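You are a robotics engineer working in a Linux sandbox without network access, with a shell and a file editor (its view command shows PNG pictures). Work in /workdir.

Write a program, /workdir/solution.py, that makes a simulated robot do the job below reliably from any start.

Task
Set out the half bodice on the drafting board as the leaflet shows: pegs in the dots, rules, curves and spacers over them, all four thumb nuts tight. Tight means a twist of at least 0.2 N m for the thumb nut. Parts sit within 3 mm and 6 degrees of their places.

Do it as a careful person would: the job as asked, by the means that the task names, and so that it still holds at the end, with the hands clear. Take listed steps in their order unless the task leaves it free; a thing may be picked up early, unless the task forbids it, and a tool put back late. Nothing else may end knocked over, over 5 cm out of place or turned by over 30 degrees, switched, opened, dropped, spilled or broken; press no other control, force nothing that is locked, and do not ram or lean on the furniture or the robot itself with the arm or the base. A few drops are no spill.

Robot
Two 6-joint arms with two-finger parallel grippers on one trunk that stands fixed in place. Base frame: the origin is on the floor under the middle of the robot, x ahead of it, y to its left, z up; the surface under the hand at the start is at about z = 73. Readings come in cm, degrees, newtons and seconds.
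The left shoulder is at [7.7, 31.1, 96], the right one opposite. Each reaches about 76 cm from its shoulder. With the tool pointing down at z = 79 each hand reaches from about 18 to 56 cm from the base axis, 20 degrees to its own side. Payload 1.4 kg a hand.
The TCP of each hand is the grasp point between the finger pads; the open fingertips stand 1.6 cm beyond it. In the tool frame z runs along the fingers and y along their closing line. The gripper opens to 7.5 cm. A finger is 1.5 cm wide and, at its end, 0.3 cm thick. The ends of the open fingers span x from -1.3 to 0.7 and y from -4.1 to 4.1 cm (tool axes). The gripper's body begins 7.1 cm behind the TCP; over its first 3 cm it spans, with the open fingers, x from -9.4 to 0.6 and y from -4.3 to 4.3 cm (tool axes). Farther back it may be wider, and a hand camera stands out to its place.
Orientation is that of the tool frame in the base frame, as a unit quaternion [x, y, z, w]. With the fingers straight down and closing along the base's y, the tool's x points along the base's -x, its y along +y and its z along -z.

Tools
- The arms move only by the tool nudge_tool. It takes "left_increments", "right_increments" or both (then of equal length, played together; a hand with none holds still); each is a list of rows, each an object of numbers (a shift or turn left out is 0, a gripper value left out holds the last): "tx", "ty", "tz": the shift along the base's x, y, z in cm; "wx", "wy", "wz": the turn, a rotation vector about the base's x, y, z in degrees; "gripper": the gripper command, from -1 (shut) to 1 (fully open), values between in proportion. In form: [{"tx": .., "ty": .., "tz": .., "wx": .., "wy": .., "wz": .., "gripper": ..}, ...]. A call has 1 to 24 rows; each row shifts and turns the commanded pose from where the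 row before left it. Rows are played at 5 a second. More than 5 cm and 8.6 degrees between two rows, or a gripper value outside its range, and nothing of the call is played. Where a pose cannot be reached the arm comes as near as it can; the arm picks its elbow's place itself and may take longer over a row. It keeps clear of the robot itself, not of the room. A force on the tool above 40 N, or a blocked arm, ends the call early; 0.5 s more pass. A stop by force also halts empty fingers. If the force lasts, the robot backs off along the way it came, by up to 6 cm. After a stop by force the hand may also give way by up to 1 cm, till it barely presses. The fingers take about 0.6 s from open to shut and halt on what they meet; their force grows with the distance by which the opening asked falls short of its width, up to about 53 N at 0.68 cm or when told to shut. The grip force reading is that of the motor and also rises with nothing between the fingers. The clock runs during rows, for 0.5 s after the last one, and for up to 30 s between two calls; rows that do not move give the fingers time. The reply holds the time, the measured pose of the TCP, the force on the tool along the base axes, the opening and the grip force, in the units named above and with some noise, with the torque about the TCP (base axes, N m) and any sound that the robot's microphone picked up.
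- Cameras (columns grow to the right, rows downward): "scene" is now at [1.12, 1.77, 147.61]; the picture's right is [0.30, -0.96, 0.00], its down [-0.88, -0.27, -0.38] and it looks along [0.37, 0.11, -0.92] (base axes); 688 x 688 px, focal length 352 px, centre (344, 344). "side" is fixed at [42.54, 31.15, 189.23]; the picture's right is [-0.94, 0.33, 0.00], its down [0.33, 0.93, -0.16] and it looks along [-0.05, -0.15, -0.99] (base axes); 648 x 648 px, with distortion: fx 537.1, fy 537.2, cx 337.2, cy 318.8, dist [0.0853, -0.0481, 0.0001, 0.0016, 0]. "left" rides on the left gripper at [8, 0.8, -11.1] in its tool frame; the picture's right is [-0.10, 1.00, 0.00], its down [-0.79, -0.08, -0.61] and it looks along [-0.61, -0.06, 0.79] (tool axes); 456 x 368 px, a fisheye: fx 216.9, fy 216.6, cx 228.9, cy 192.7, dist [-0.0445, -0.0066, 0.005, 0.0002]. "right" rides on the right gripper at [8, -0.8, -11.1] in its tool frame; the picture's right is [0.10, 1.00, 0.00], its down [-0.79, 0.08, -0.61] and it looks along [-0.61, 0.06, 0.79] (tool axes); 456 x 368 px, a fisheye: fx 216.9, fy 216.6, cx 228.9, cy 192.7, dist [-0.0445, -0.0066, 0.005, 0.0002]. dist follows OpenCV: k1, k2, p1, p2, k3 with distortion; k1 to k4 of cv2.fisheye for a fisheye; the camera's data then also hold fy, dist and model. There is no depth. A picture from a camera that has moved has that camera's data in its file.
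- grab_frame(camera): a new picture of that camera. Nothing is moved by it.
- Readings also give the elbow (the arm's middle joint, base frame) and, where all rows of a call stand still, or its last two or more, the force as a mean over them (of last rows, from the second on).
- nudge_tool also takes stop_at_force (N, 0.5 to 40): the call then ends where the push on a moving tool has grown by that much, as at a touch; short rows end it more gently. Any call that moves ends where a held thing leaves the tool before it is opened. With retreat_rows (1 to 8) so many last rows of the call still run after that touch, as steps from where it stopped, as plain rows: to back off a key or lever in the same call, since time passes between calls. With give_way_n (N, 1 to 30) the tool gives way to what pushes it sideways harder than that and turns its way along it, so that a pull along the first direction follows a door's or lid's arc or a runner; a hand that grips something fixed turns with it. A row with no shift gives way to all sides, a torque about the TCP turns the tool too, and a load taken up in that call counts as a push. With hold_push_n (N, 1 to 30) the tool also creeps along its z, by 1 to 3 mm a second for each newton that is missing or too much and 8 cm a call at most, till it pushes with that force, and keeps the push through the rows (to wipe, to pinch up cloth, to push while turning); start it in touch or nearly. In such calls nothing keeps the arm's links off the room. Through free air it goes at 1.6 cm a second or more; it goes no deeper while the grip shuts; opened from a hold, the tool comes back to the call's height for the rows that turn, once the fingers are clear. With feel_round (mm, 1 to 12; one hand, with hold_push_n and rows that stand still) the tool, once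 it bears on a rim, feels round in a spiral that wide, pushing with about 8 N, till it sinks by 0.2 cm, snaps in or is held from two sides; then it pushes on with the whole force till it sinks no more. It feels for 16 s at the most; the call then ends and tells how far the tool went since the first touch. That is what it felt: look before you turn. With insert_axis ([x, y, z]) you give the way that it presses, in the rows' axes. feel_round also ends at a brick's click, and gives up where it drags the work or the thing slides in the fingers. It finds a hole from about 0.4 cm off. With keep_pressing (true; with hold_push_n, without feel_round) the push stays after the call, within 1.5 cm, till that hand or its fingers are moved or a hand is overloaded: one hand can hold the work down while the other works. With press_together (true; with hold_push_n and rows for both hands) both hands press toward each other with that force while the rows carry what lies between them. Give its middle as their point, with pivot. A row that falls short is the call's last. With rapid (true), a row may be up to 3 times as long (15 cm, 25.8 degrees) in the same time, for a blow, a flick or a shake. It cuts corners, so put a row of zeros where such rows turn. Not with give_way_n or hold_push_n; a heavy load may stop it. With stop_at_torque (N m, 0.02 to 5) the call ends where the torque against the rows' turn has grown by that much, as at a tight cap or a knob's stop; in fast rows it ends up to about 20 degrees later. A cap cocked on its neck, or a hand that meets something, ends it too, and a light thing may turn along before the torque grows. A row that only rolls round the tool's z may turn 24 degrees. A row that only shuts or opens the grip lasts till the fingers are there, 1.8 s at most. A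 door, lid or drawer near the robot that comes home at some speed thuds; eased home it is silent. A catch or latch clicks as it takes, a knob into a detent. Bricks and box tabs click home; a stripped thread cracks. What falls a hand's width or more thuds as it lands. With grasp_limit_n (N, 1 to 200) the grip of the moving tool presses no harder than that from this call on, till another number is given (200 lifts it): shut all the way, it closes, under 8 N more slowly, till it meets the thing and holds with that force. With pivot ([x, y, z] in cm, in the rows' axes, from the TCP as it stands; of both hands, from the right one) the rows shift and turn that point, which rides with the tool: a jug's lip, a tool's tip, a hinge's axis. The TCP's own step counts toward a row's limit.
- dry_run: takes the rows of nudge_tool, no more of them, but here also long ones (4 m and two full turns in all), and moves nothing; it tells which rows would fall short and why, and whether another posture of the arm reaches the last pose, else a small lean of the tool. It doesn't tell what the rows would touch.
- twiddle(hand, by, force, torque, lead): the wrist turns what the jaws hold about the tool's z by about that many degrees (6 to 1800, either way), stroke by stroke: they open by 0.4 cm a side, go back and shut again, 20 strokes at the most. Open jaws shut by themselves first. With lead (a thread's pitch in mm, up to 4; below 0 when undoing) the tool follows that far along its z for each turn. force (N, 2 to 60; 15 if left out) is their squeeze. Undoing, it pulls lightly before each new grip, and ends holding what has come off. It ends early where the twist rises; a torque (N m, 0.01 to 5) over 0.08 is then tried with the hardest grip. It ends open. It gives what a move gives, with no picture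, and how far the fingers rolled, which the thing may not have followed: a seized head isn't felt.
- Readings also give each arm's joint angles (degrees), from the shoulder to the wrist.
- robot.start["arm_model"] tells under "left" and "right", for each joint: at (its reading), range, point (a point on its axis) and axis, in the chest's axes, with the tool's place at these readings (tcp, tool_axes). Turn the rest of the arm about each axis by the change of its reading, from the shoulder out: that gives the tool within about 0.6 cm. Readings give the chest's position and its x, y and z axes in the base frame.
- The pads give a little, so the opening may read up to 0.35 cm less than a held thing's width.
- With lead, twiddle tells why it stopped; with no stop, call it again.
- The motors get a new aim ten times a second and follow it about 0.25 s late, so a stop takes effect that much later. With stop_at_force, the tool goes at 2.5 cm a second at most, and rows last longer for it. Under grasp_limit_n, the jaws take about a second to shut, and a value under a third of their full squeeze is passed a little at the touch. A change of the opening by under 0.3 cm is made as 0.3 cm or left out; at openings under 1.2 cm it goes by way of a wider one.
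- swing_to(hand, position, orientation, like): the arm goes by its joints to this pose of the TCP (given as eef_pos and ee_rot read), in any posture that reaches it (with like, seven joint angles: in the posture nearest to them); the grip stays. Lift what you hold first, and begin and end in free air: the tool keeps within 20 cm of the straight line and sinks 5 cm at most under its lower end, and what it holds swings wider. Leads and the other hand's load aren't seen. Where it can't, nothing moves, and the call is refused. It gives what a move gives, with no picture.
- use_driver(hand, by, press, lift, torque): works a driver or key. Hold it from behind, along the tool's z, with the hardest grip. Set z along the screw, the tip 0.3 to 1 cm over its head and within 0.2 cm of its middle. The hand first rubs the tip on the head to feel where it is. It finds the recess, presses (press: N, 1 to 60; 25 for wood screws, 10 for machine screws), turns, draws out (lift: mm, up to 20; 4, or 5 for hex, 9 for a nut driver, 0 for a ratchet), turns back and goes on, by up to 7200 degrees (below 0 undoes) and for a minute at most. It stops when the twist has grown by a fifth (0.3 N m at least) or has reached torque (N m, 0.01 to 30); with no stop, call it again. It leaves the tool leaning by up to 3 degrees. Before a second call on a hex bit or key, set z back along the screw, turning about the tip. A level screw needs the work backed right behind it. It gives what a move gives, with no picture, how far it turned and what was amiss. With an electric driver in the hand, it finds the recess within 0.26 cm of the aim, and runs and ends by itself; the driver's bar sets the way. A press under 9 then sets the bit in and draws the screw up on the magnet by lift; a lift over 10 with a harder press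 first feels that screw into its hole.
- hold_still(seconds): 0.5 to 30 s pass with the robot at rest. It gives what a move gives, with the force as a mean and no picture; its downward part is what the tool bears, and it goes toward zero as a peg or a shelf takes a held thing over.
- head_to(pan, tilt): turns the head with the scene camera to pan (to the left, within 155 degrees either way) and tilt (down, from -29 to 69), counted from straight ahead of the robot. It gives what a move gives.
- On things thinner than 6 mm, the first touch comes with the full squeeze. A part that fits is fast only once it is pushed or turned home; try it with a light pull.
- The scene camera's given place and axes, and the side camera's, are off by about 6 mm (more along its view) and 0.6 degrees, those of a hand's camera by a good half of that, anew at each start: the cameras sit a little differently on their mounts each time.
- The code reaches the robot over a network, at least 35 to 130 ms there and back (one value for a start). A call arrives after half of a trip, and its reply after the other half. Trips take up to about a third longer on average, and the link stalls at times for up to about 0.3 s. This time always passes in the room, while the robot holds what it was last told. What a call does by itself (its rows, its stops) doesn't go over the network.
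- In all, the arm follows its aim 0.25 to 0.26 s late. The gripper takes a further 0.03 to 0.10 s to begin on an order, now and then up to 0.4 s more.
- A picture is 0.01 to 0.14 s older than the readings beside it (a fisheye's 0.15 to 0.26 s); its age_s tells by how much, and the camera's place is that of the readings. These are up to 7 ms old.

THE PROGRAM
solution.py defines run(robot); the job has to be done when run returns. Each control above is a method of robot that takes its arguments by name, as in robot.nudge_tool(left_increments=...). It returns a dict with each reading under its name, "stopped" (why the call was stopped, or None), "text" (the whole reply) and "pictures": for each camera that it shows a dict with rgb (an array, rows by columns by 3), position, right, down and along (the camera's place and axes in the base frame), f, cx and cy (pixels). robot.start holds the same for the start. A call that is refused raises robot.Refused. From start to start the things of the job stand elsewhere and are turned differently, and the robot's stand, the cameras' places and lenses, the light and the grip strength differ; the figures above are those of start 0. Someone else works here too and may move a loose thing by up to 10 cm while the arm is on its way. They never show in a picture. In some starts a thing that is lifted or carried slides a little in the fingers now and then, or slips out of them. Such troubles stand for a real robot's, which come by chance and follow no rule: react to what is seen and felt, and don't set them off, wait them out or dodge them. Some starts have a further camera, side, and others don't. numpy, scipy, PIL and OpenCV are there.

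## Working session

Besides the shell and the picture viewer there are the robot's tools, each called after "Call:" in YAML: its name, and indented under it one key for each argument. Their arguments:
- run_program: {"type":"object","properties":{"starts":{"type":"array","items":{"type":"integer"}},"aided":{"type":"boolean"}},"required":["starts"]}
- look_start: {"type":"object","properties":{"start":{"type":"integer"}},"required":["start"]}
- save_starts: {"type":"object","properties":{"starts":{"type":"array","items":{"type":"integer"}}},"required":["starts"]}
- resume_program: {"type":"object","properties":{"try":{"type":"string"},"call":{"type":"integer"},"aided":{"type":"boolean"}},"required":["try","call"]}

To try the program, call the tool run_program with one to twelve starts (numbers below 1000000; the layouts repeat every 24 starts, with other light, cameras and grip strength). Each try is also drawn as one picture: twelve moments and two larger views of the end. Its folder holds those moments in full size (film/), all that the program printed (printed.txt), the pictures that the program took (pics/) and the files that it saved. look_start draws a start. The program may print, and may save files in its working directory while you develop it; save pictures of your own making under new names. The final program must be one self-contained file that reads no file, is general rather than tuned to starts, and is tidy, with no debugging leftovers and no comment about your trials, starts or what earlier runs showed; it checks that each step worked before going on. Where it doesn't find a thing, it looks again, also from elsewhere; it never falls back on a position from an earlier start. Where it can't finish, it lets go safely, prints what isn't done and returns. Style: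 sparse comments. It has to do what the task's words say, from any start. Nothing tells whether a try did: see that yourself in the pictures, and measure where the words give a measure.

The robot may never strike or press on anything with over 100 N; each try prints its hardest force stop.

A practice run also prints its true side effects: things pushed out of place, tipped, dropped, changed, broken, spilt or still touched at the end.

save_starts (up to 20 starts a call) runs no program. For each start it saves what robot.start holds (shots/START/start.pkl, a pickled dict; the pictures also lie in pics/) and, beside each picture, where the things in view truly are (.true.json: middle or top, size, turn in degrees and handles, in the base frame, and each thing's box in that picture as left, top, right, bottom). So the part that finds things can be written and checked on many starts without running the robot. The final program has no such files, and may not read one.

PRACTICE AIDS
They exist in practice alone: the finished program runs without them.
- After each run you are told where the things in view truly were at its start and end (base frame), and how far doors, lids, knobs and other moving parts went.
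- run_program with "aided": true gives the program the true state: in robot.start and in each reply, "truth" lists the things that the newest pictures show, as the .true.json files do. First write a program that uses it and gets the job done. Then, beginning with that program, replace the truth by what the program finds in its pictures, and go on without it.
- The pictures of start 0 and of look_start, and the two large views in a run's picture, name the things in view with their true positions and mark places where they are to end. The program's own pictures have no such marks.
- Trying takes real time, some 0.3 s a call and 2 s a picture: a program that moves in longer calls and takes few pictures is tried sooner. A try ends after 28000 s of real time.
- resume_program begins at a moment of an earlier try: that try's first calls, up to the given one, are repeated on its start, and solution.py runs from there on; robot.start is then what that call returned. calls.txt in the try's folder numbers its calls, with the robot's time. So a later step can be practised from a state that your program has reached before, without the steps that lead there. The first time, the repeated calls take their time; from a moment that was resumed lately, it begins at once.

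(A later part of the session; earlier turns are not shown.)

View /workdir/v/a.png

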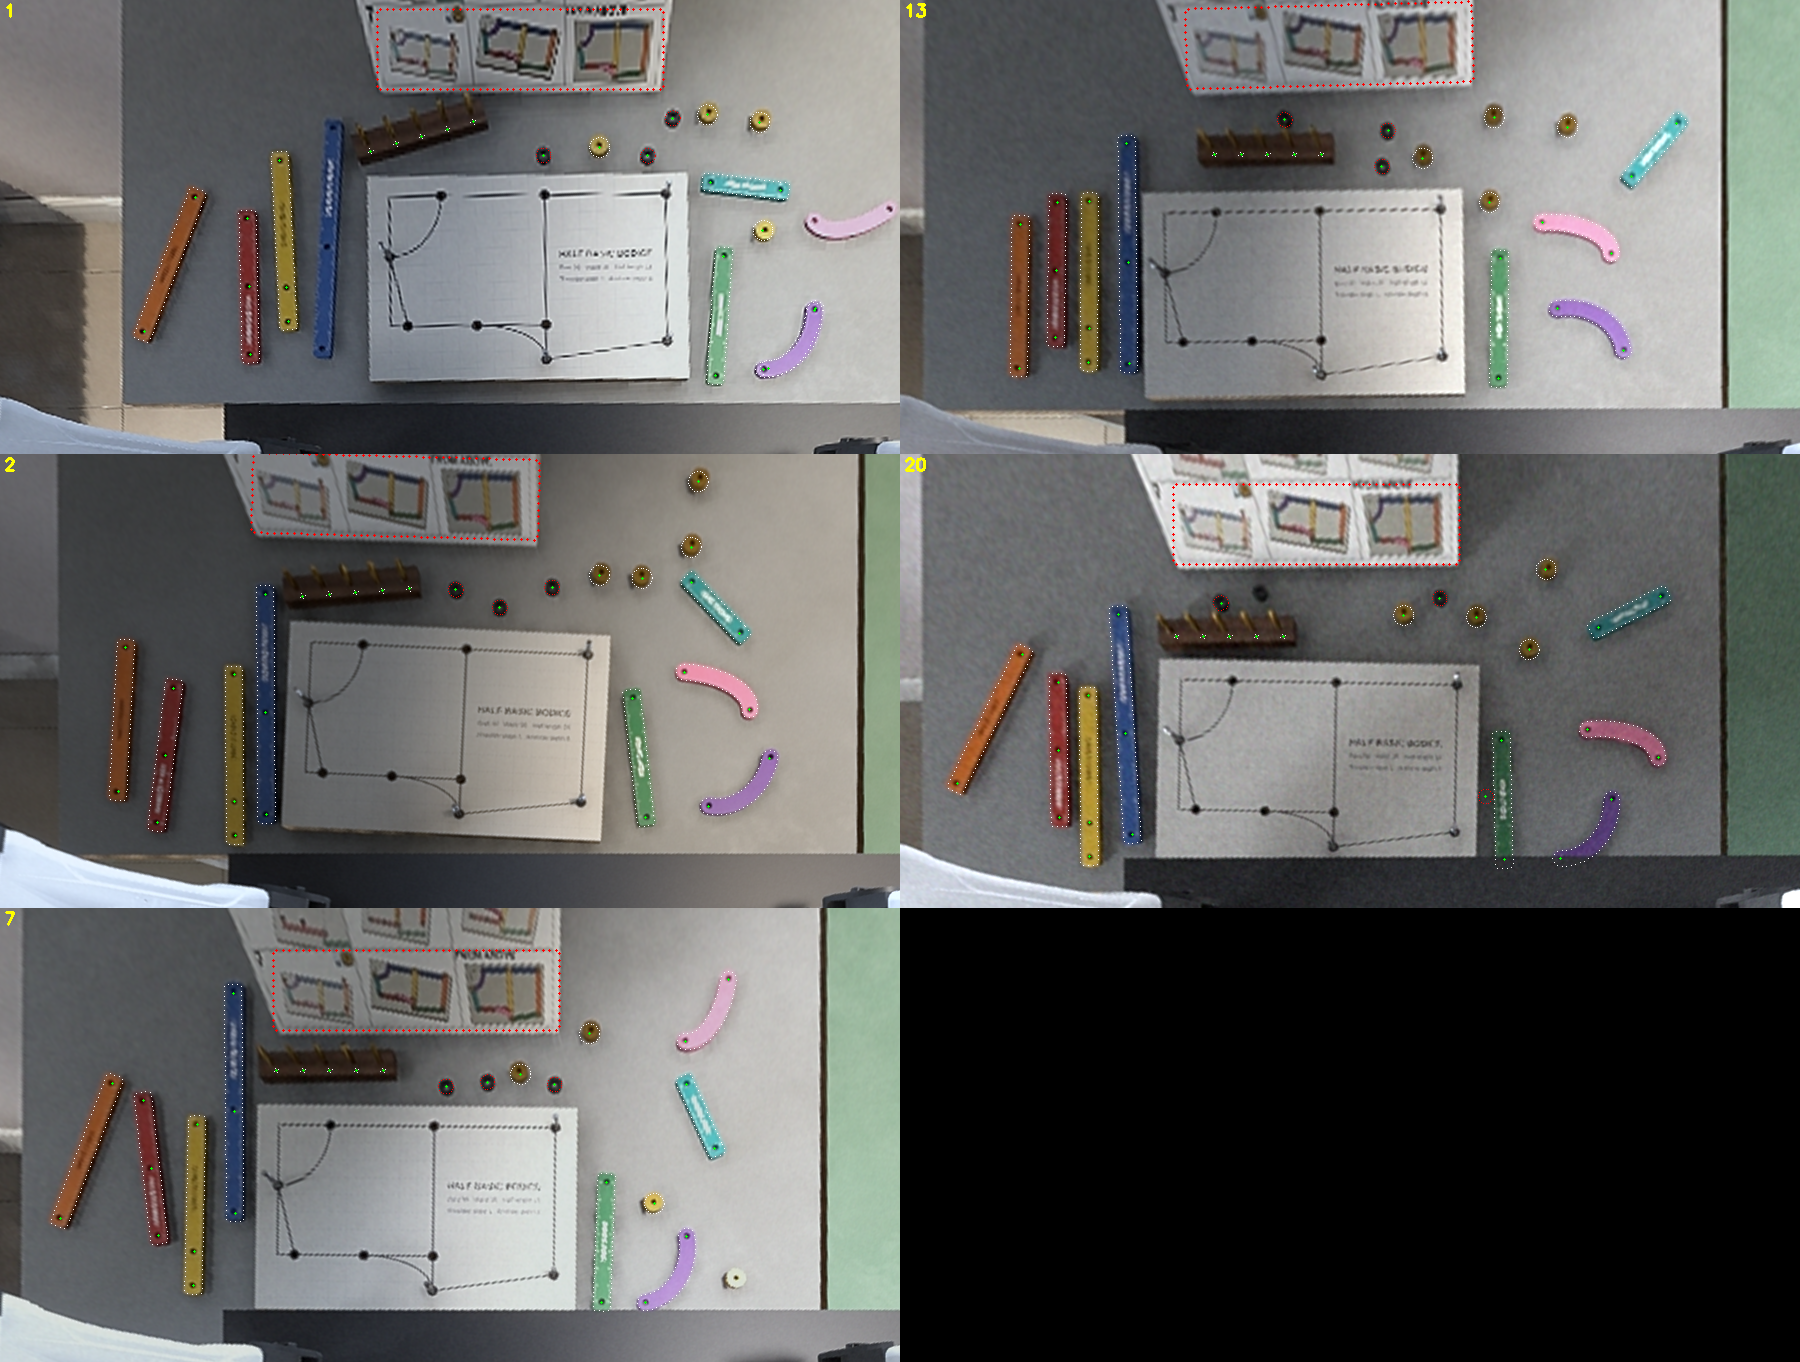

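```bash
cd /workdir && ls && wc -l src/*.py && cat src/a_geom.py src/b_kin.py src/c_parts.py
```

```text
an1.py
an10.py
an11.py
an12.py
an13.py
an14.py
an15.py
an16.py
an17.py
an18.py
an19.py
an2.py
an20.py
an3.py
an4.py
an5.py
an6.py
an7.py
an8.py
an9.py
cam.py
dev.py
devnote.py
exp1.py
exp2.py
exp3.py
exp4.py
exp5.py
exp6.py
exp7.py
kin.py
mk.sh
mont.py
pics
runs
shots
solution.py
src
start0
t1.py
tab.py
trk.py
v
  127 src/a_geom.py
   71 src/b_kin.py
  103 src/c_parts.py
  205 src/d_pic.py
  167 src/e_arm.py
  246 src/f_table.py
  119 src/g_plan.py
  163 src/h_hands.py
 1201 total
import cv2
import numpy as np
from scipy.optimize import least_squares
from scipy.spatial.transform import Rotation

rad, deg, norm, inv = np.radians, np.degrees, np.linalg.norm, np.linalg.inv
UP = np.array([0.0, 0.0, 1.0])


class Trouble(Exception):
    """A step did not work out."""


# ---------------------------------------------------------------- geometry (cm, radians)

def rot(v):
    return Rotation.from_rotvec(v).as_matrix()


def rotvec(R):
    return Rotation.from_matrix(R).as_rotvec()


def about(axis, angle):
    """Rotation matrices about x, y or z (0, 1, 2) for an array of angles."""
    angle = np.asarray(angle, float)
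    R = np.zeros(angle.shape + (3, 3))
    i, j = (axis + 1) % 3, (axis + 2) % 3
    R[..., axis, axis] = 1
    R[..., i, i] = R[..., j, j] = np.cos(angle)
    R[..., j, i] = np.sin(angle)
    R[..., i, j] = -np.sin(angle)
    return R


def pose(R=np.eye(3), p=(0, 0, 0)):
    T = np.zeros(np.broadcast_shapes(np.shape(R)[:-2], np.shape(p)[:-1]) + (4, 4))
    T[..., :3, :3], T[..., :3, 3], T[..., 3, 3] = R, p, 1
    return T


def vec(*parts):
    return np.stack(np.broadcast_arrays(*parts), -1).astype(float)


def flat(x, y, z, yaw):
    return pose(about(2, yaw), vec(x, y, z))


def shift(p):
    return pose(p=np.asarray(p, float))


def lift(z):
    return shift(vec(0, 0, z))


def apply(T, X):
    origin = T[:3, 3] if T.ndim == 2 else T[..., None, :3, 3]
    return np.asarray(X, float) @ np.swapaxes(T[..., :3, :3], -1, -2) + origin


def move(R, v):
    return np.einsum("...ij,...j->...i", R, np.asarray(v, float))


def yaw_of(T):
    return np.arctan2(T[..., 1, 0], T[..., 0, 0])


def lean_of(T):
    return np.arccos(np.clip(T[2, 2], -1, 1))


def levelled(T, z):
    return flat(T[0, 3], T[1, 3], z, yaw_of(T))


def wrap(a):
    return (a + np.pi) % (2 * np.pi) - np.pi


def unit(v):
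    return v / (norm(v, axis=-1, keepdims=True) + 1e-12)


def between(A, B, t):
    w = rotvec(B[:3, :3] @ A[:3, :3].T)
    return pose(rot(np.outer(t, w)) @ A[:3, :3], A[:3, 3] + np.outer(t, B[:3, 3] - A[:3, 3]))


def eased(n):
    t = np.arange(1, n + 1) / n
    return t * t * (3 - 2 * t)


def pointing(yaw, tilt=0.0):
    """Tool orientation with level jaws, the fingers leaning away from the camera by tilt."""
    return about(2, yaw) @ about(1, np.pi - np.asarray(tilt))


def resample(points, step):
    """Evenly spaced points along a polyline, and its direction at each."""
    points = np.asarray(points, float)
    s = np.r_[0, np.cumsum(norm(np.diff(points, axis=0), axis=1))]
    n = max(1, round(s[-1] / step))
    at = (np.arange(n) + 0.5) * s[-1] / n

    def point(t):
        return np.stack([np.interp(t, s, c) for c in points.T], -1)

    return point(at), unit(point(at + 0.05) - point(at - 0.05))


def ring(centre, radius, n):
    a = (np.arange(n) + 0.5) * 2 * np.pi / n
    return centre + radius * vec(np.cos(a), np.sin(a), 0), vec(-np.sin(a), np.cos(a), 0)


def joined(pairs):
    return [np.concatenate(column) for column in zip(*pairs)]


def box(half_x, half_y):
    return vec(half_x * np.array([-1, 1, 1, -1, -1]), half_y * np.array([-1, -1, 1, 1, -1]), 0)


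# ---------------------------------------------------------------- the robot's build
# Joints: heading, shoulder, elbow, wrist pitch, wrist roll, spin.

SHOULDER, UPPER, FORE, WRIST, HAND = np.array(
    [[2.0, 0, 0], [0, 0, 26.4], [-6.0, 0, 24.5], [0, 0, 7.4], [4.46, 0, 16.6]])
LOW, HIGH = rad([-125, -50, 32, -83, -65, -114]), rad([125, 108, 162, 85, 65, 114])
BACKLASH = rad([0.175, 0.08, 0.03, 0.07, 0.09, 0.09])
FRICTION = rad([0.37, 1.1, 0.65, 0.6, 0.6, 0.55]) + BACKLASH
PLATE_X, PLATE_Y, PLATE_Z = 16.4, 41.5, (84.0, 86.2)
TIP_FRONT, TIP_BACK, TIP_Z = 0.65, -0.6, 1.6
# A finger's sections: z, the x of its back edge, its thickness.
FINGER = [(1.6, -0.6, 0.25), (1.0, -1.1, 0.33), (0.3, -1.8, 0.42), (-0.5, -2.5, 0.53), (-1.3, -3.3, 0.65),
          (-2.5, -4.4, 1.2), (-4.2, -6.0, 2.0), (-6.0, -9.4, 3.0)]


def chain(q):
    """Joint axes, joint places and tool pose, from the foot of the arm."""
    R1 = about(2, q[..., 0])
    R2, R3, R4 = (R1 @ about(1, q[..., 1:k].sum(-1)) for k in (2, 3, 4))
    R5 = R4 @ about(0, q[..., 4])
    R6 = R5 @ about(2, q[..., 5])
    p2 = move(R1, SHOULDER)
    p3 = p2 + move(R2, UPPER)
    p4 = p3 + move(R3, FORE)
    p5 = p4 + move(R4, WRIST)
    axes = np.stack([R1[..., 2], R1[..., 1], R1[..., 1], R1[..., 1], R4[..., 0], R5[..., 2]], -2)
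    return axes, np.stack([0 * p2, p2, p3, p4, p5, p5], -2), pose(R6, p5 + move(R6, HAND))


def jacobian(q, points):
    """How points given in the tool's frame move with each joint: points x 3 x 6."""
    axes, places, T = chain(q)
    return np.swapaxes(np.cross(axes, apply(T, points)[:, None] - places), 1, 2)


def unchain(T):
    R = T[..., :3, :3]
    w = T[..., :3, 3] - move(R, HAND)
    heading = np.arctan2(w[..., 1], w[..., 0])
    L = about(2, -heading) @ R
    roll = -np.arcsin(np.clip(L[..., 1, 2], -1, 1))
    pitch = np.arctan2(L[..., 0, 2], L[..., 2, 2]) % (2 * np.pi)
    spin = np.arctan2(L[..., 1, 0], L[..., 1, 1])
    x = np.hypot(w[..., 0], w[..., 1]) - SHOULDER[0] - WRIST[2] * np.sin(pitch)
    z = w[..., 2] - WRIST[2] * np.cos(pitch)
    a, b = norm(UPPER), norm(FORE)
    bend = np.arccos(np.clip((x * x + z * z - a * a - b * b) / (2 * a * b), -1, 1))
    shoulder = np.arctan2(x, z) - np.arctan2(b * np.sin(bend), a + b * np.cos(bend))
    elbow = bend - np.arctan2(FORE[0], FORE[2])
    return np.stack([heading, shoulder, elbow, pitch - shoulder - elbow, roll, spin], -1)


def slack(q):
    """Degrees left to the nearest joint limit."""
    return deg(np.minimum(q - LOW, HIGH - q).min(-1))


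def finger_points(opening, sections=FINGER, sides=(-1, 1)):
    return np.array([(x, side * (opening / 2 + y), z) for z, back, thick in sections for side in sides
                     for y in (0, thick) for x in np.linspace(TIP_FRONT, back, 3 if z > -1 else 5)])


def grid(*axes):
    return np.stack(np.meshgrid(*axes, indexing="ij"), -1).reshape(-1, len(axes)).astype(float)


HOUSING = grid(np.linspace(-9.4, 0.6, 5), np.linspace(-4.5, 4.5, 4), (-7.1, -10))
CAMERA = grid((-1.5, 1.5), (-1.5, 1.5), (0, 3)) @ about(1, rad(142.3)).T + (8, 0, -11.1)
BODY = np.vstack([HOUSING, CAMERA, grid((-8, -1), (-3.5, 3.5), (-16, -24)), vec((6, 3.5, 1), 0, (-13, -13.5, -14))])


# ---------------------------------------------------------------- the kit
# The pattern is drafted in inches: u from the nape to the waist, v from the centre line outward.

TABLE, TOP, THICK = 73.0, 75.2, 0.8
BOARD = box(23.5, 15.0)
RACK = box(10.0, 1.6)
RACK_TOP = 75.0
PEG_LENGTH, PEG_IN_RACK, PEG_DEPTH = 4.6, 73.5, 1.4
GOLD = 72


def spot(u, v):
    return vec((np.asarray(u) - 8) * 2.54, (4.75 - np.asarray(v)) * 2.54, 0)


DOTS = dict(neck=spot(3, 0), chest=spot(9, 0), shoulder=spot(1, 7.5), mid=spot(5, 7.5), arm=spot(9, 7.5))
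STUDS = dict(nape=spot(0, 3.5), under=spot(9, 9.5), side=spot(16, 8.5), waist=spot(16, 0))
STUD_HEIGHT = dict(nape=3.6, under=3.6, side=2.8, waist=2.8)
PINS = {**DOTS, **STUDS}
QUARTER = np.linspace(0, np.pi / 2, 40)
NECKLINE = spot(3 * np.cos(QUARTER), 3.5 * np.sin(QUARTER))
ARMHOLE = spot(5 + 4 * np.sin(QUARTER), 9.5 - 2 * np.cos(QUARTER))


def drawn_lines():
    strokes = [((0, 0), (16, 0)), ((0, 0), (0, 7.5)), ((0, 7.5), (5, 7.5)), ((7, 7.5), (9, 7.5)), ((9, 0), (9, 9)),
               ((9, 9.5), (16, 8.5)), ((16, 0), (16, 8.5)), ((0.25, 4.5), (1, 7.5))]
    X, D = joined([resample([spot(*a), spot(*b)], 0.5) for a, b in strokes])
    clear = norm(X[:, None] - list(PINS.values()), axis=2).min(1) > 1.1
    return X[clear], D[clear]


LINES = drawn_lines()
DOT_RIMS = joined([ring(dot, 0.75, 14) for dot in DOTS.values()])
BOARD_RIM = resample(BOARD, 0.8)


class Slab:
    """A flat part: a band of even width along a spine, with holes. Its origin is the middle of its underside."""

    def __init__(self, hue, spine, holes, width, corner, height=THICK):
        self.hue, self.width, self.height = hue, width, height
        self.round = len(spine) == 1
        self.spine, ways = (np.array(spine), vec([1], 0, 0)) if self.round else resample(spine, 0.5)
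        self.home = self.spine.mean(0)
        self.spine, self.holes = self.spine - self.home, np.array(holes) - self.home
        self.headings = np.arctan2(ways[:, 1], ways[:, 0])
        r, c = width / 2, width / 2 - corner
        arc = corner * vec(np.sin(QUARTER), -np.cos(QUARTER), 0) + (c, -c, 0)
        cap = np.vstack([arc, arc[::-1] * (1, -1, 1)])
        side = r * np.cross(ways, UP)
        loop = np.vstack([self.spine + side, apply(flat(*self.holes[-1], self.headings[-1]), cap),
                          (self.spine - side)[::-1], apply(flat(*self.holes[0], self.headings[0] + np.pi), cap)])
        self.outline, self.ways = resample(np.vstack([loop, loop[:1]]), 0.2 if self.round else 0.35)
        straight = not self.round and np.ptp(self.headings) < 0.01
        self.reversible = straight and len(holes) > 1 and norm(self.holes + self.holes[::-1]) < 0.1
        self.lopsided = straight and not self.reversible
        self.core = np.vstack([self.spine, self.holes]) + UP * height / 2

    def silhouette(self, eye):
        """The outline as seen from eye: where a wall shows, its lower edge."""
        wall = np.sum((eye - self.outline) * np.cross(self.ways, UP), 1) > 0
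        return self.outline + np.outer(~wall, UP) * self.height, self.ways

    def hole_rims(self):
        X, D = joined([ring(hole + UP * self.height, 0.46, 12) for hole in self.holes])
        return X, -D


class Peg:
    hue, width, height, round = GOLD, 0.8, PEG_LENGTH, True
    core = vec(0, 0, np.linspace(0.2, 4.4, 9))
    outline = ring(0, 0.4, 8)[0]
    holes = np.zeros((1, 3))

    @staticmethod
    def silhouette(eye):
        near = unit(eye * (1, 1, 0))
        right = np.cross(UP, near)
        z = np.outer(np.linspace(0.7, 3.9, 14), UP)
        a = np.linspace(-0.9, 0.9, 5)[:, None]
        out, way = np.cos(a) * near + np.sin(a) * right, np.cos(a) * right - np.sin(a) * near
        return joined([(z + 0.4 * right, 0 * z + UP), (z - 0.4 * right, 0 * z - UP),
                       (PEG_LENGTH * UP - 0.25 * out, -way), (0.25 * out, way)])


def rule(hue, *pins):
    return Slab(hue, [PINS[pins[0]], PINS[pins[-1]]], [PINS[p] for p in pins], 2.6, 0.5), pins


def curve(hue, line, *pins):
    return Slab(hue, line, [PINS[p] for p in pins], 2.4, 1.2), pins


PARTS = dict(green=rule(170, "under", "side"), red=rule(31, "shoulder", "mid", "arm"),
             blue=rule(251, "neck", "chest", "waist"), orange=rule(52, "waist", "side"),
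             yellow=rule(76, "chest", "arm", "under"), purple=curve(300, NECKLINE, "neck", "nape"),
             pink=curve(4, ARMHOLE, "mid", "under"), teal=rule(214, "nape", "shoulder"))
PEG = Peg()
SPACER = Slab(None, [0 * UP], [0 * UP], 2.2, 1.1)
NUT = Slab(GOLD, [0 * UP], [0 * UP], 3.0, 1.5, 1.0)
```

```bash
cd /workdir && cat src/d_pic.py src/e_arm.py
```

```text
# ---------------------------------------------------------------- seeing

class Picture:
    def __init__(self, data):
        rgb = data["rgb"].astype(np.float32)
        lit = rgb[(rgb.mean(2) > 50) & (rgb.max(2) < 250)]
        self.rgb = rgb / np.median(lit / lit.mean(1, keepdims=True), 0)
        self.grey = self.rgb.mean(2)
        self.f = np.array([data["f"], data.get("fy", data["f"])])
        self.c = np.array([data["cx"], data["cy"]])
        self.fisheye = np.array(data["dist"]) if data.get("model") == "fisheye" else None
        axes = Rotation.from_matrix(np.c_[data["right"], data["down"], data["along"]]).as_matrix()
        self.place = pose(axes, data["position"])
        self.open = np.zeros(self.grey.shape, np.uint8)
        self.open[4:-4, 4:-4] = 1
        if self.fisheye is not None:
            v, u = np.indices(self.grey.shape)
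            self.open[np.hypot(u - self.c[0], v - self.c[1]) > 1.02 * self.f[0]] = 0

    def bend(self, t):
        k, s = self.fisheye, t * t
        return 1 + s * (k[0] + s * (k[1] + s * (k[2] + s * k[3])))

    def project(self, X):
        if self.fisheye is None:
            return X[..., :2] / np.maximum(X[..., 2:], 1.0) * self.f + self.c
        r = np.hypot(X[..., 0], X[..., 1]) + 1e-9
        t = np.minimum(np.arctan2(r, X[..., 2]), 1.5)
        return X[..., :2] * (t * self.bend(t) / r)[..., None] * self.f + self.c

    def pixel(self, X):
        return self.project(apply(inv(self.place), X))

    @staticmethod
    def sample(image, uv):
        uv = np.atleast_2d(uv).astype(np.float32)
        return cv2.remap(image, uv.reshape(len(uv), -1, 2), None, cv2.INTER_LINEAR).reshape(uv.shape[:-1])

    def shows(self, X):
        return self.sample(self.open, self.pixel(X)) > 0

    def hide_hull(self, X, grow=3):
        hull = cv2.convexHull(np.rint(self.pixel(X)).astype(np.int32))
        cv2.fillConvexPoly(self.open, hull, 0)
        cv2.polylines(self.open, [hull], True, 0, 2 * grow)

    def colour(self, hue, pure=False):
        """How much of this hue each pixel holds; greys give 0. With pure, shading is divided out."""
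        if hue is None:
            return 255 - self.rgb.max(2)
        a, b = self.rgb @ np.float32([0.707, -0.707, 0]), self.rgb @ np.float32([0.408, 0.408, -0.816])
        c, s = float(np.cos(rad(hue))), float(np.sin(rad(hue)))
        amount = np.maximum(a * c + b * s - (2.0 if pure else 0.7) * np.abs(b * c - a * s), 0)
        return amount / (self.grey + 15) if pure else amount

    def dark_marks(self, size):
        closed = cv2.morphologyEx(self.grey, cv2.MORPH_CLOSE, np.ones((size, size)))
        return (closed - self.grey) / (closed + 20)

    def contrast(self):
        level = np.log(self.grey + 20)
        return np.clip(level - cv2.GaussianBlur(level, (0, 0), 3), -0.15, 0.15)

    def search(self, layers, z, area, yaws, step=0.3):
        """Slide weighted point patterns over the plane at height z. Gives the best score and pose at each place."""
        half = int(max(norm(X[:, :2], axis=1).max() for _, X, _ in layers) / step) + 2
        xs, ys = (np.arange(lo - half * step, hi + half * step, step) for lo, hi in area)
        uv = self.pixel(vec(xs[:, None], ys, z))
        seen = self.sample(self.open, uv)
        view = np.dstack([cv2.GaussianBlur(self.sample(image, uv) * seen, (0, 0), 0.7) for image, _, _ in layers])
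        best = None
        for yaw in yaws:
            pattern = np.zeros((2 * half + 1, 2 * half + 1, len(layers)), np.float32)
            for k, (_, X, weights) in enumerate(layers):
                i, j = np.rint(X @ about(2, yaw)[:2].T / step + half).astype(int).T
                np.add.at(pattern, (i, j, k), weights)
            score = cv2.matchTemplate(view, pattern, cv2.TM_CCORR)
            if best is None:
                best, turn = score, np.full(score.shape, yaw)
            turn[score > best] = yaw
            best = np.maximum(best, score)
        peaks = np.argwhere(best == cv2.dilate(best, np.ones((7, 7))))
        peaks = sorted(map(tuple, peaks), key=lambda p: -best[p])[:12]
        return [(best[i, j], flat(xs[i + half], ys[j + half], z, turn[i, j])) for i, j in peaks]

    def trace(self, image, T, X, D, reach, least, ridge=False):
        """Look across an outline for the place where image falls outward (or for a dark line on it)."""
        P = apply(T, X)
        keep = self.shows(P)
        if not keep.any():
            return X[keep], X[keep, :2], X[keep, :2], np.zeros(0, bool)
        X, D, P = X[keep], D[keep], P[keep]
        uv = self.pixel(P)
        t = unit(self.pixel(P + 0.01 * D @ T[:3, :3].T) - uv)
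        n = t[:, ::-1] * (-1, 1)
        s = np.arange(-reach - 3, reach + 3.01, 0.25)
        profile = sum(self.sample(image, (uv + k * t)[:, None] + s[:, None] * n[:, None]) for k in (-1, 0, 1)) / 3
        m = len(s) - 24

        def at(k):
            return profile[:, 12 + k:12 + k + m]

        if ridge:
            high, low = np.minimum(at(-10), at(10)), (at(-2) + at(0) + at(2)) / 3
            score = at(-8) + at(8) - at(-2) - at(2)
        else:
            high, low = at(-6), at(6)
            score = at(-4) + at(-2) - at(2) - at(4)
        good = high - low > least[0] + least[1] * np.maximum(high, low)
        good[:, 1:-1] &= (score[:, 1:-1] >= score[:, :-2]) & (score[:, 1:-1] >= score[:, 2:])
        good[:, [0, -1]] = False
        i, j = np.arange(len(X)), np.argmax(good * score / (1 + (s[12:-12] / reach) ** 2), 1).clip(1, m - 2)
        a, b, c = score[i, j - 1], score[i, j], score[i, j + 1]
        off = s[12 + j] + 0.25 * np.clip((a - c) / (2 * (a - 2 * b + c) - 1e-6), -0.5, 0.5)
        return X, uv + off[:, None] * n, n, good[i, j]

    def fit(self, start, frame, doubt, edges, reaches):
        """Move a model from start till its edges lie on the picture's.

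        doubt: how far it may turn about and shift along the axes of frame. Gives the pose, the share of the
        visible edge points that agree, their number, and the doubt that is left.
        """
        T, total, prior = start, np.zeros(6), 1 / np.square(doubt)
        H = np.diag(prior)
        for reach in reaches:
            X, U, n, found = joined(edges(T, reach))
            if found.sum() < 6:
                return start, 0.0, 0, np.array(doubt)
            for _ in range(3):
                P = apply(T, X)
                uv = self.pixel(P)
                r = np.sum((uv - U) * n, 1)
                G = np.stack([np.sum((self.pixel(P + 1e-3 * e) - uv) * n, 1) * 1e3 for e in frame[:3, :3].T], 1)
                J = np.c_[np.cross(apply(inv(frame), P), G), G]
                w = found / (1 + (r / (0.4 * reach)) ** 2) ** 2 / (0.45 * reach) ** 2
                H = J.T @ (J * w[:, None]) + np.diag(prior)
                total -= np.linalg.solve(H, J.T @ (w * r) + prior * total)
                T = frame @ pose(rot(total[:3]), total[3:]) @ inv(frame) @ start
        agree = found & (np.abs(r) < 0.8)
        return T, agree.mean(), int(agree.sum()), np.sqrt(np.diag(inv(H)))

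    def fit_board(self, start, frame, doubt, reaches):
        white = self.rgb.min(2)

        def edges(T, reach):
            eye = apply(inv(T), self.place[:3, 3])
            X, D = BOARD_RIM
            sheer = np.sum((eye - X) * np.cross(D, UP), 1) < 0
            return [self.trace(white, T, *LINES, reach, (4, 0.1), ridge=True),
                    self.trace(white, T, DOT_RIMS[0], -DOT_RIMS[1], min(reach, 3), (8, 0.25)),
                    self.trace(white, T, X[sheer], D[sheer], reach, (4, 0.1))]

        return self.fit(start, frame, doubt, edges, reaches)

    def fit_part(self, shape, start, frame, doubt, reaches):
        pure, plain = self.colour(shape.hue, True), self.colour(shape.hue)

        def edges(T, reach):
            outline = shape.silhouette(apply(inv(T), self.place[:3, 3]))
            if shape.hue is None:
                return [self.trace(plain, T, *outline, reach, (8, 0))]
            if reach > 2:
                return [self.trace(pure, T, *outline, reach, (0.04, 0.35))]
            holes = [] if shape is PEG else [self.trace(plain, T, *shape.hole_rims(), reach, (4, 0.25))]
            return [self.trace(plain, T, *outline, reach, (4, 0.4))] + holes

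        return self.fit(start, frame, doubt, edges, reaches)

    def find_board(self, yaws):
        X, D = BOARD_RIM
        out = 0.6 * np.cross(D, UP)
        marks = np.vstack([LINES[0], np.repeat(list(PINS.values()), 8, 0)])
        layers = [(self.dark_marks(7), marks, 3 / len(marks)),
                  (4 * self.contrast(), np.vstack([X - out, X + out]), np.repeat([1, -1], len(X)) / len(X))]
        return self.search(layers, TOP, ((18, 58), (-20, 50)), yaws)[0][1]

    def aim_at_board(self, board):
        """Turn the camera by a few degrees so that the board's lines fall on dark lines of the picture."""
        dark = (self.dark_marks(7) > 0.2) & (cv2.dilate(self.grey, np.ones((5, 5))) > 90) & (self.open > 0)
        nearness = np.exp(-cv2.distanceTransform((~dark).astype(np.uint8), cv2.DIST_L2, 3) ** 2 / 18)
        turns = rot(rad(grid(np.arange(-9, 9.1, 0.75), np.arange(-9, 9.1, 0.75), np.arange(-6, 7, 2))))
        P = apply(inv(self.place) @ board, LINES[0][::2])
        score = self.sample(nearness, self.project(P @ turns)).sum(1)
        self.place = self.place @ pose(turns[score.argmax()])

    def fingertip(self, tool, opening, side):
        """The pixel of a finger's front corner, where it stands against something bright."""
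        tip, root = self.pixel(apply(tool, [fingertip(opening, side), (0.2, side * (opening / 2 + 0.3), -1.3)]))
        way = unit(tip - root)
        along, across = np.arange(-22, 14, 0.25), np.arange(-14, 14, 0.25)
        uv = tip + along[:, None, None] * way + across[:, None] * way[::-1] * (-1, 1)
        patch = self.sample(self.grey, uv)
        dark, bright = np.percentile(patch[:24], 10), np.median(patch[-60:])
        labels = cv2.connectedComponents((patch < (dark + bright) / 2).astype(np.uint8))[1]
        finger = labels == np.bincount(labels[:8].ravel(), labels[:8].ravel() > 0).argmax()
        end = np.flatnonzero(finger.any(1))[-1]
        if bright < 1.8 * dark or not 30 < end < len(along) - 4 or finger[end - 6].sum() > 28:
            return None
        return uv[end, 0] + (np.nonzero(finger[end - 8:end + 1])[1].mean() * (uv[0, 1] - uv[0, 0]))


def fingertip(opening, side):
    return vec(0.62, side * (opening / 2 + 0.1), 1.55)


# ---------------------------------------------------------------- moving

# What the readings miss: joint offsets, sag under gravity, the foot's lean and place, the camera's mount.
USUAL_ERRORS = np.r_[np.zeros(6), 0.006, 0.018, 0.14, np.zeros(11)]
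ERROR_SPREAD = np.r_[rad([0.8, 1, 1.2, 3, 1.5, 3]), 0.004, 0.012, 0.07, rad([0.4, 0.7]), 1.5, 1, 0.7, rad([0.35] * 3), 0.3, 0.3, 0.6]


class Arm:
    """One arm: its readings, a calibrated model of where it truly is, and aims that take up its joints' friction."""

    def __init__(self, robot, hand):
        self.robot, self.hand = robot, hand
        start = robot.start
        self.side = 1 if hand == "left" else -1
        self.foot = np.array(start["arm_model"][hand]["point"][0]) * (1, 1, 0) + start["chest position"]
        self.q = np.zeros(6)
        self.read(start)
        self.aim = self.reading
        self.given_mount = inv(self.reading) @ Picture(start["pictures"][hand]).place
        self.set_errors(USUAL_ERRORS)
        self.bias, self.wrist_lag = np.zeros(6), FRICTION.copy()
        self.parked, self.load = False, None

    def read(self, reply):
        h, s = self.hand, -self.side
        self.reply = reply
        self.opening = reply[h + "_gripper_width"]
        self.reading = pose(Rotation.from_quat(reply[h + "_ee_rot"]).as_matrix(), reply[h + "_eef_pos"])
        q = rad((np.array(reply[h + "_joint angles"])[[0, 1, 3, 4, 5, 6]] - (0, 0, 0, 0, 90, 0)) * (s, 1, 1, 1, s, s))
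        J = jacobian(q, np.zeros((1, 3)))[0]
        miss = self.reading[:3, 3] - self.foot - chain(q)[2][:3, 3]
        q += J.T @ np.linalg.solve(J @ J.T + 100 * np.eye(3), miss)
        self.q = np.clip(self.q, q - BACKLASH, q + BACKLASH)

    def set_errors(self, x):
        self.errors = x
        self.stand = pose(rot([x[9], x[10], 0]), self.foot + x[11:14])
        self.mount = self.given_mount @ pose(rot(x[14:17]), x[17:20])

    def sag(self, q):
        axes, places, T = chain(q)
        shoulder, elbow, wrist = (places[..., j, :] for j in (1, 2, 3))
        masses = [(shoulder + elbow) / 2, elbow, wrist, T[..., :3, 3] - 11 * T[..., :3, 2] - 4 * T[..., :3, 0]]
        out = self.errors[:6] + 0 * q
        for j, weights in ((1, (1.0, 0.8, 1.1, 0.9)), (2, (0, 0, 1.1, 0.9)), (3, (0, 0, 0, 0.9))):
            lever = sum(w * (m - places[..., j, :]) for w, m in zip(weights, masses))
            out[..., j] += self.errors[5 + j] * np.sum(np.cross(UP, lever) * axes[..., j, :], -1) / 100
        return out

    def true(self, q):
        return self.stand @ chain(q + self.sag(q))[2]

    def solve(self, T, rounds=3):
        q = exact = unchain(inv(self.stand) @ T)
        for _ in range(rounds):
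            q = exact - self.sag(q)
        return q

    @property
    def tool(self):
        return self.true(self.q)

    def calibrate(self, views, board, board_doubt):
        """Fit the errors to views of the board and of the fingertips. Gives the board's pose and how many views agree."""
        Q, seen = np.array([v.q for v in views]), np.array([v.board for v in views])
        tips = [(fingertip(v.opening, side), uv) for v in views for side, uv in v.tips if uv is not None]
        usual = np.r_[USUAL_ERRORS, board[:2, 3], yaw_of(board)]
        spread = np.r_[ERROR_SPREAD, board_doubt, board_doubt, board_doubt / 80]

        def misses(x):
            self.set_errors(x[:-3])
            D = inv(self.true(Q) @ self.mount) @ flat(x[-3], x[-2], TOP, x[-1]) @ inv(seen)
            at_tips = [(views[0].project(apply(inv(self.mount), X)) - uv) / 0.5 for X, uv in tips]
            return np.concatenate([D[:, :3, 3].ravel() / 0.05, deg(rotvec(D[:, :3, :3])).ravel() / 0.1, *at_tips])

        def costs(z):
            m = misses(usual + z * spread)
            drift = (self.true(Q) - chain(Q)[2])[:, :3, 3].mean(0) - self.foot
            return np.r_[np.sign(m) * 2 * np.sqrt(np.log1p(m * m / 4)), z, drift / 0.5]

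        x = usual + spread * least_squares(costs, (np.r_[self.errors, usual[-3:]] - usual) / spread).x
        agree = norm(misses(x)[:3 * len(views)].reshape(-1, 3), axis=1) < 4
        return flat(x[-3], x[-2], TOP, x[-1]), agree.sum()

    def send(self, aims, opening=None, **options):
        """Play joint aims. False if the robot stopped on the way."""
        rows = []
        for A in shift(self.foot) @ chain(np.asarray(aims))[2]:
            step = np.r_[A[:3, 3] - self.aim[:3, 3], deg(rotvec(A[:3, :3] @ self.aim[:3, :3].T))]
            n = int(max(norm(step[:3]) / 4.9, norm(step[3:]) / 8.5)) + 1
            rows += [dict(zip(("tx", "ty", "tz", "wx", "wy", "wz"), map(float, step / n))) for _ in range(n)]
            self.aim = A
        if opening is not None:
            rows[0]["gripper"] = float(np.clip(opening / 3.75 - 1, -1, 1))
        for k in range(0, len(rows), 24):
            reply = self.robot.nudge_tool(**{self.hand + "_increments": rows[k:k + 24]}, **options)
            if reply["stopped"]:
                break
        self.read(reply)
        if reply["stopped"]:
            self.aim = self.reading
        return not reply["stopped"]

    def follow(self, path, rest=2, free=True, **options):
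        """Play joint targets, each aim leading its joint by the friction in the direction it travels."""
        before = at = self.q
        way, aims = np.zeros(6), []
        for q in path:
            moved = np.abs(q - at) > rad(0.06)
            way, at = np.where(moved, np.sign(q - at), way), np.where(moved, q, at)
            aims.append(q + self.bias + way * FRICTION)
            self.q = np.clip(self.q, q - rad(0.7), q + rad(0.7))
        done = self.send(aims + aims[-1:] * rest, **options)
        if done and rest and free:
            sliding = way * (self.q - before) > rad(0.5)
            self.bias += 0.5 * sliding * np.clip(path[-1] - self.q, -rad(0.8), rad(0.8))
        return done

    def line(self, T, speed=2.0, **options):
        A = self.tool
        span = max(norm(T[:3, 3] - A[:3, 3]), deg(norm(rotvec(T[:3, :3] @ A[:3, :3].T))) / 3) / speed
        return self.follow(self.solve(between(A, T, eased(int(1.5 * span) + 2))), **options)

    def hold(self, rows=2, **options):
        """Stand still with the aims in the middle of the friction."""
        return self.send([self.q + self.bias] * rows, **options)

    def trim(self, T, points, within):
        """Put points of the tool's frame right over their places at T, by the wrist alone.

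        A joint sticks under a small step, so each one backs off and comes in again, learning its lag.
        """
        for _ in range(5):
            miss = (apply(T, points) - apply(self.tool, points))[:, :2]
            if norm(miss, axis=1).max() < within:
                return True
            J = jacobian(self.q, points)[:, :2, 3:].reshape(-1, 3)
            step = np.linalg.solve(J.T @ J + np.diag([2, 2, 2 if len(points) > 1 else 500]), J.T @ miss.ravel())
            if np.abs(step).max() > rad(1.6):
                return False
            moving = np.r_[0, 0, 0, np.abs(J * step).max(0) > 0.4 * within]
            goal = self.q + moving * np.r_[0, 0, 0, step]
            back, home = -rad(0.9) - FRICTION, self.wrist_lag
            leads = [back, back, home - rad(0.9), home - rad(0.55), home - rad(0.25), home, home, home]
            self.q = self.q - moving * rad(2)
            self.send([goal + self.bias + moving * lead for lead in leads])
            self.wrist_lag = home + 0.7 * moving * np.clip(goal - self.q, -rad(0.5), rad(0.5))
        return norm((apply(T, points) - apply(self.tool, points))[:, :2], axis=1).max() < 2 * within

    def dip(self, depth, point, **options):
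        """Sink a point of the tool's frame straight down by shoulder and wrist alone; the elbow stays stuck."""
        J = jacobian(self.q, [point])[0][:, [1, 3]]
        step = np.zeros(6)
        step[[1, 3]] = np.linalg.lstsq(J, -depth * UP, rcond=None)[0]
        return self.follow(self.q + np.outer(np.r_[np.linspace(0.15, 1, 3 + int(2 * depth))], step), free=False, **options)

    def look(self):
        picture = Picture(self.robot.grab_frame(camera=self.hand)["pictures"][self.hand])
        tool = self.tool
        picture.q, picture.opening, picture.place = self.q, self.opening, tool @ self.mount
        for side in (-1, 1):
            for k in (0, 4, 6):
                picture.hide_hull(apply(tool, finger_points(self.opening, FINGER[k:k + (5 if k == 0 else 3)], [side])), 2)
        picture.hide_hull(apply(tool, np.vstack([HOUSING * (1, 1.3, 1), grid((-8, 0), (-4, 4), (-20,))])))
        return picture
```

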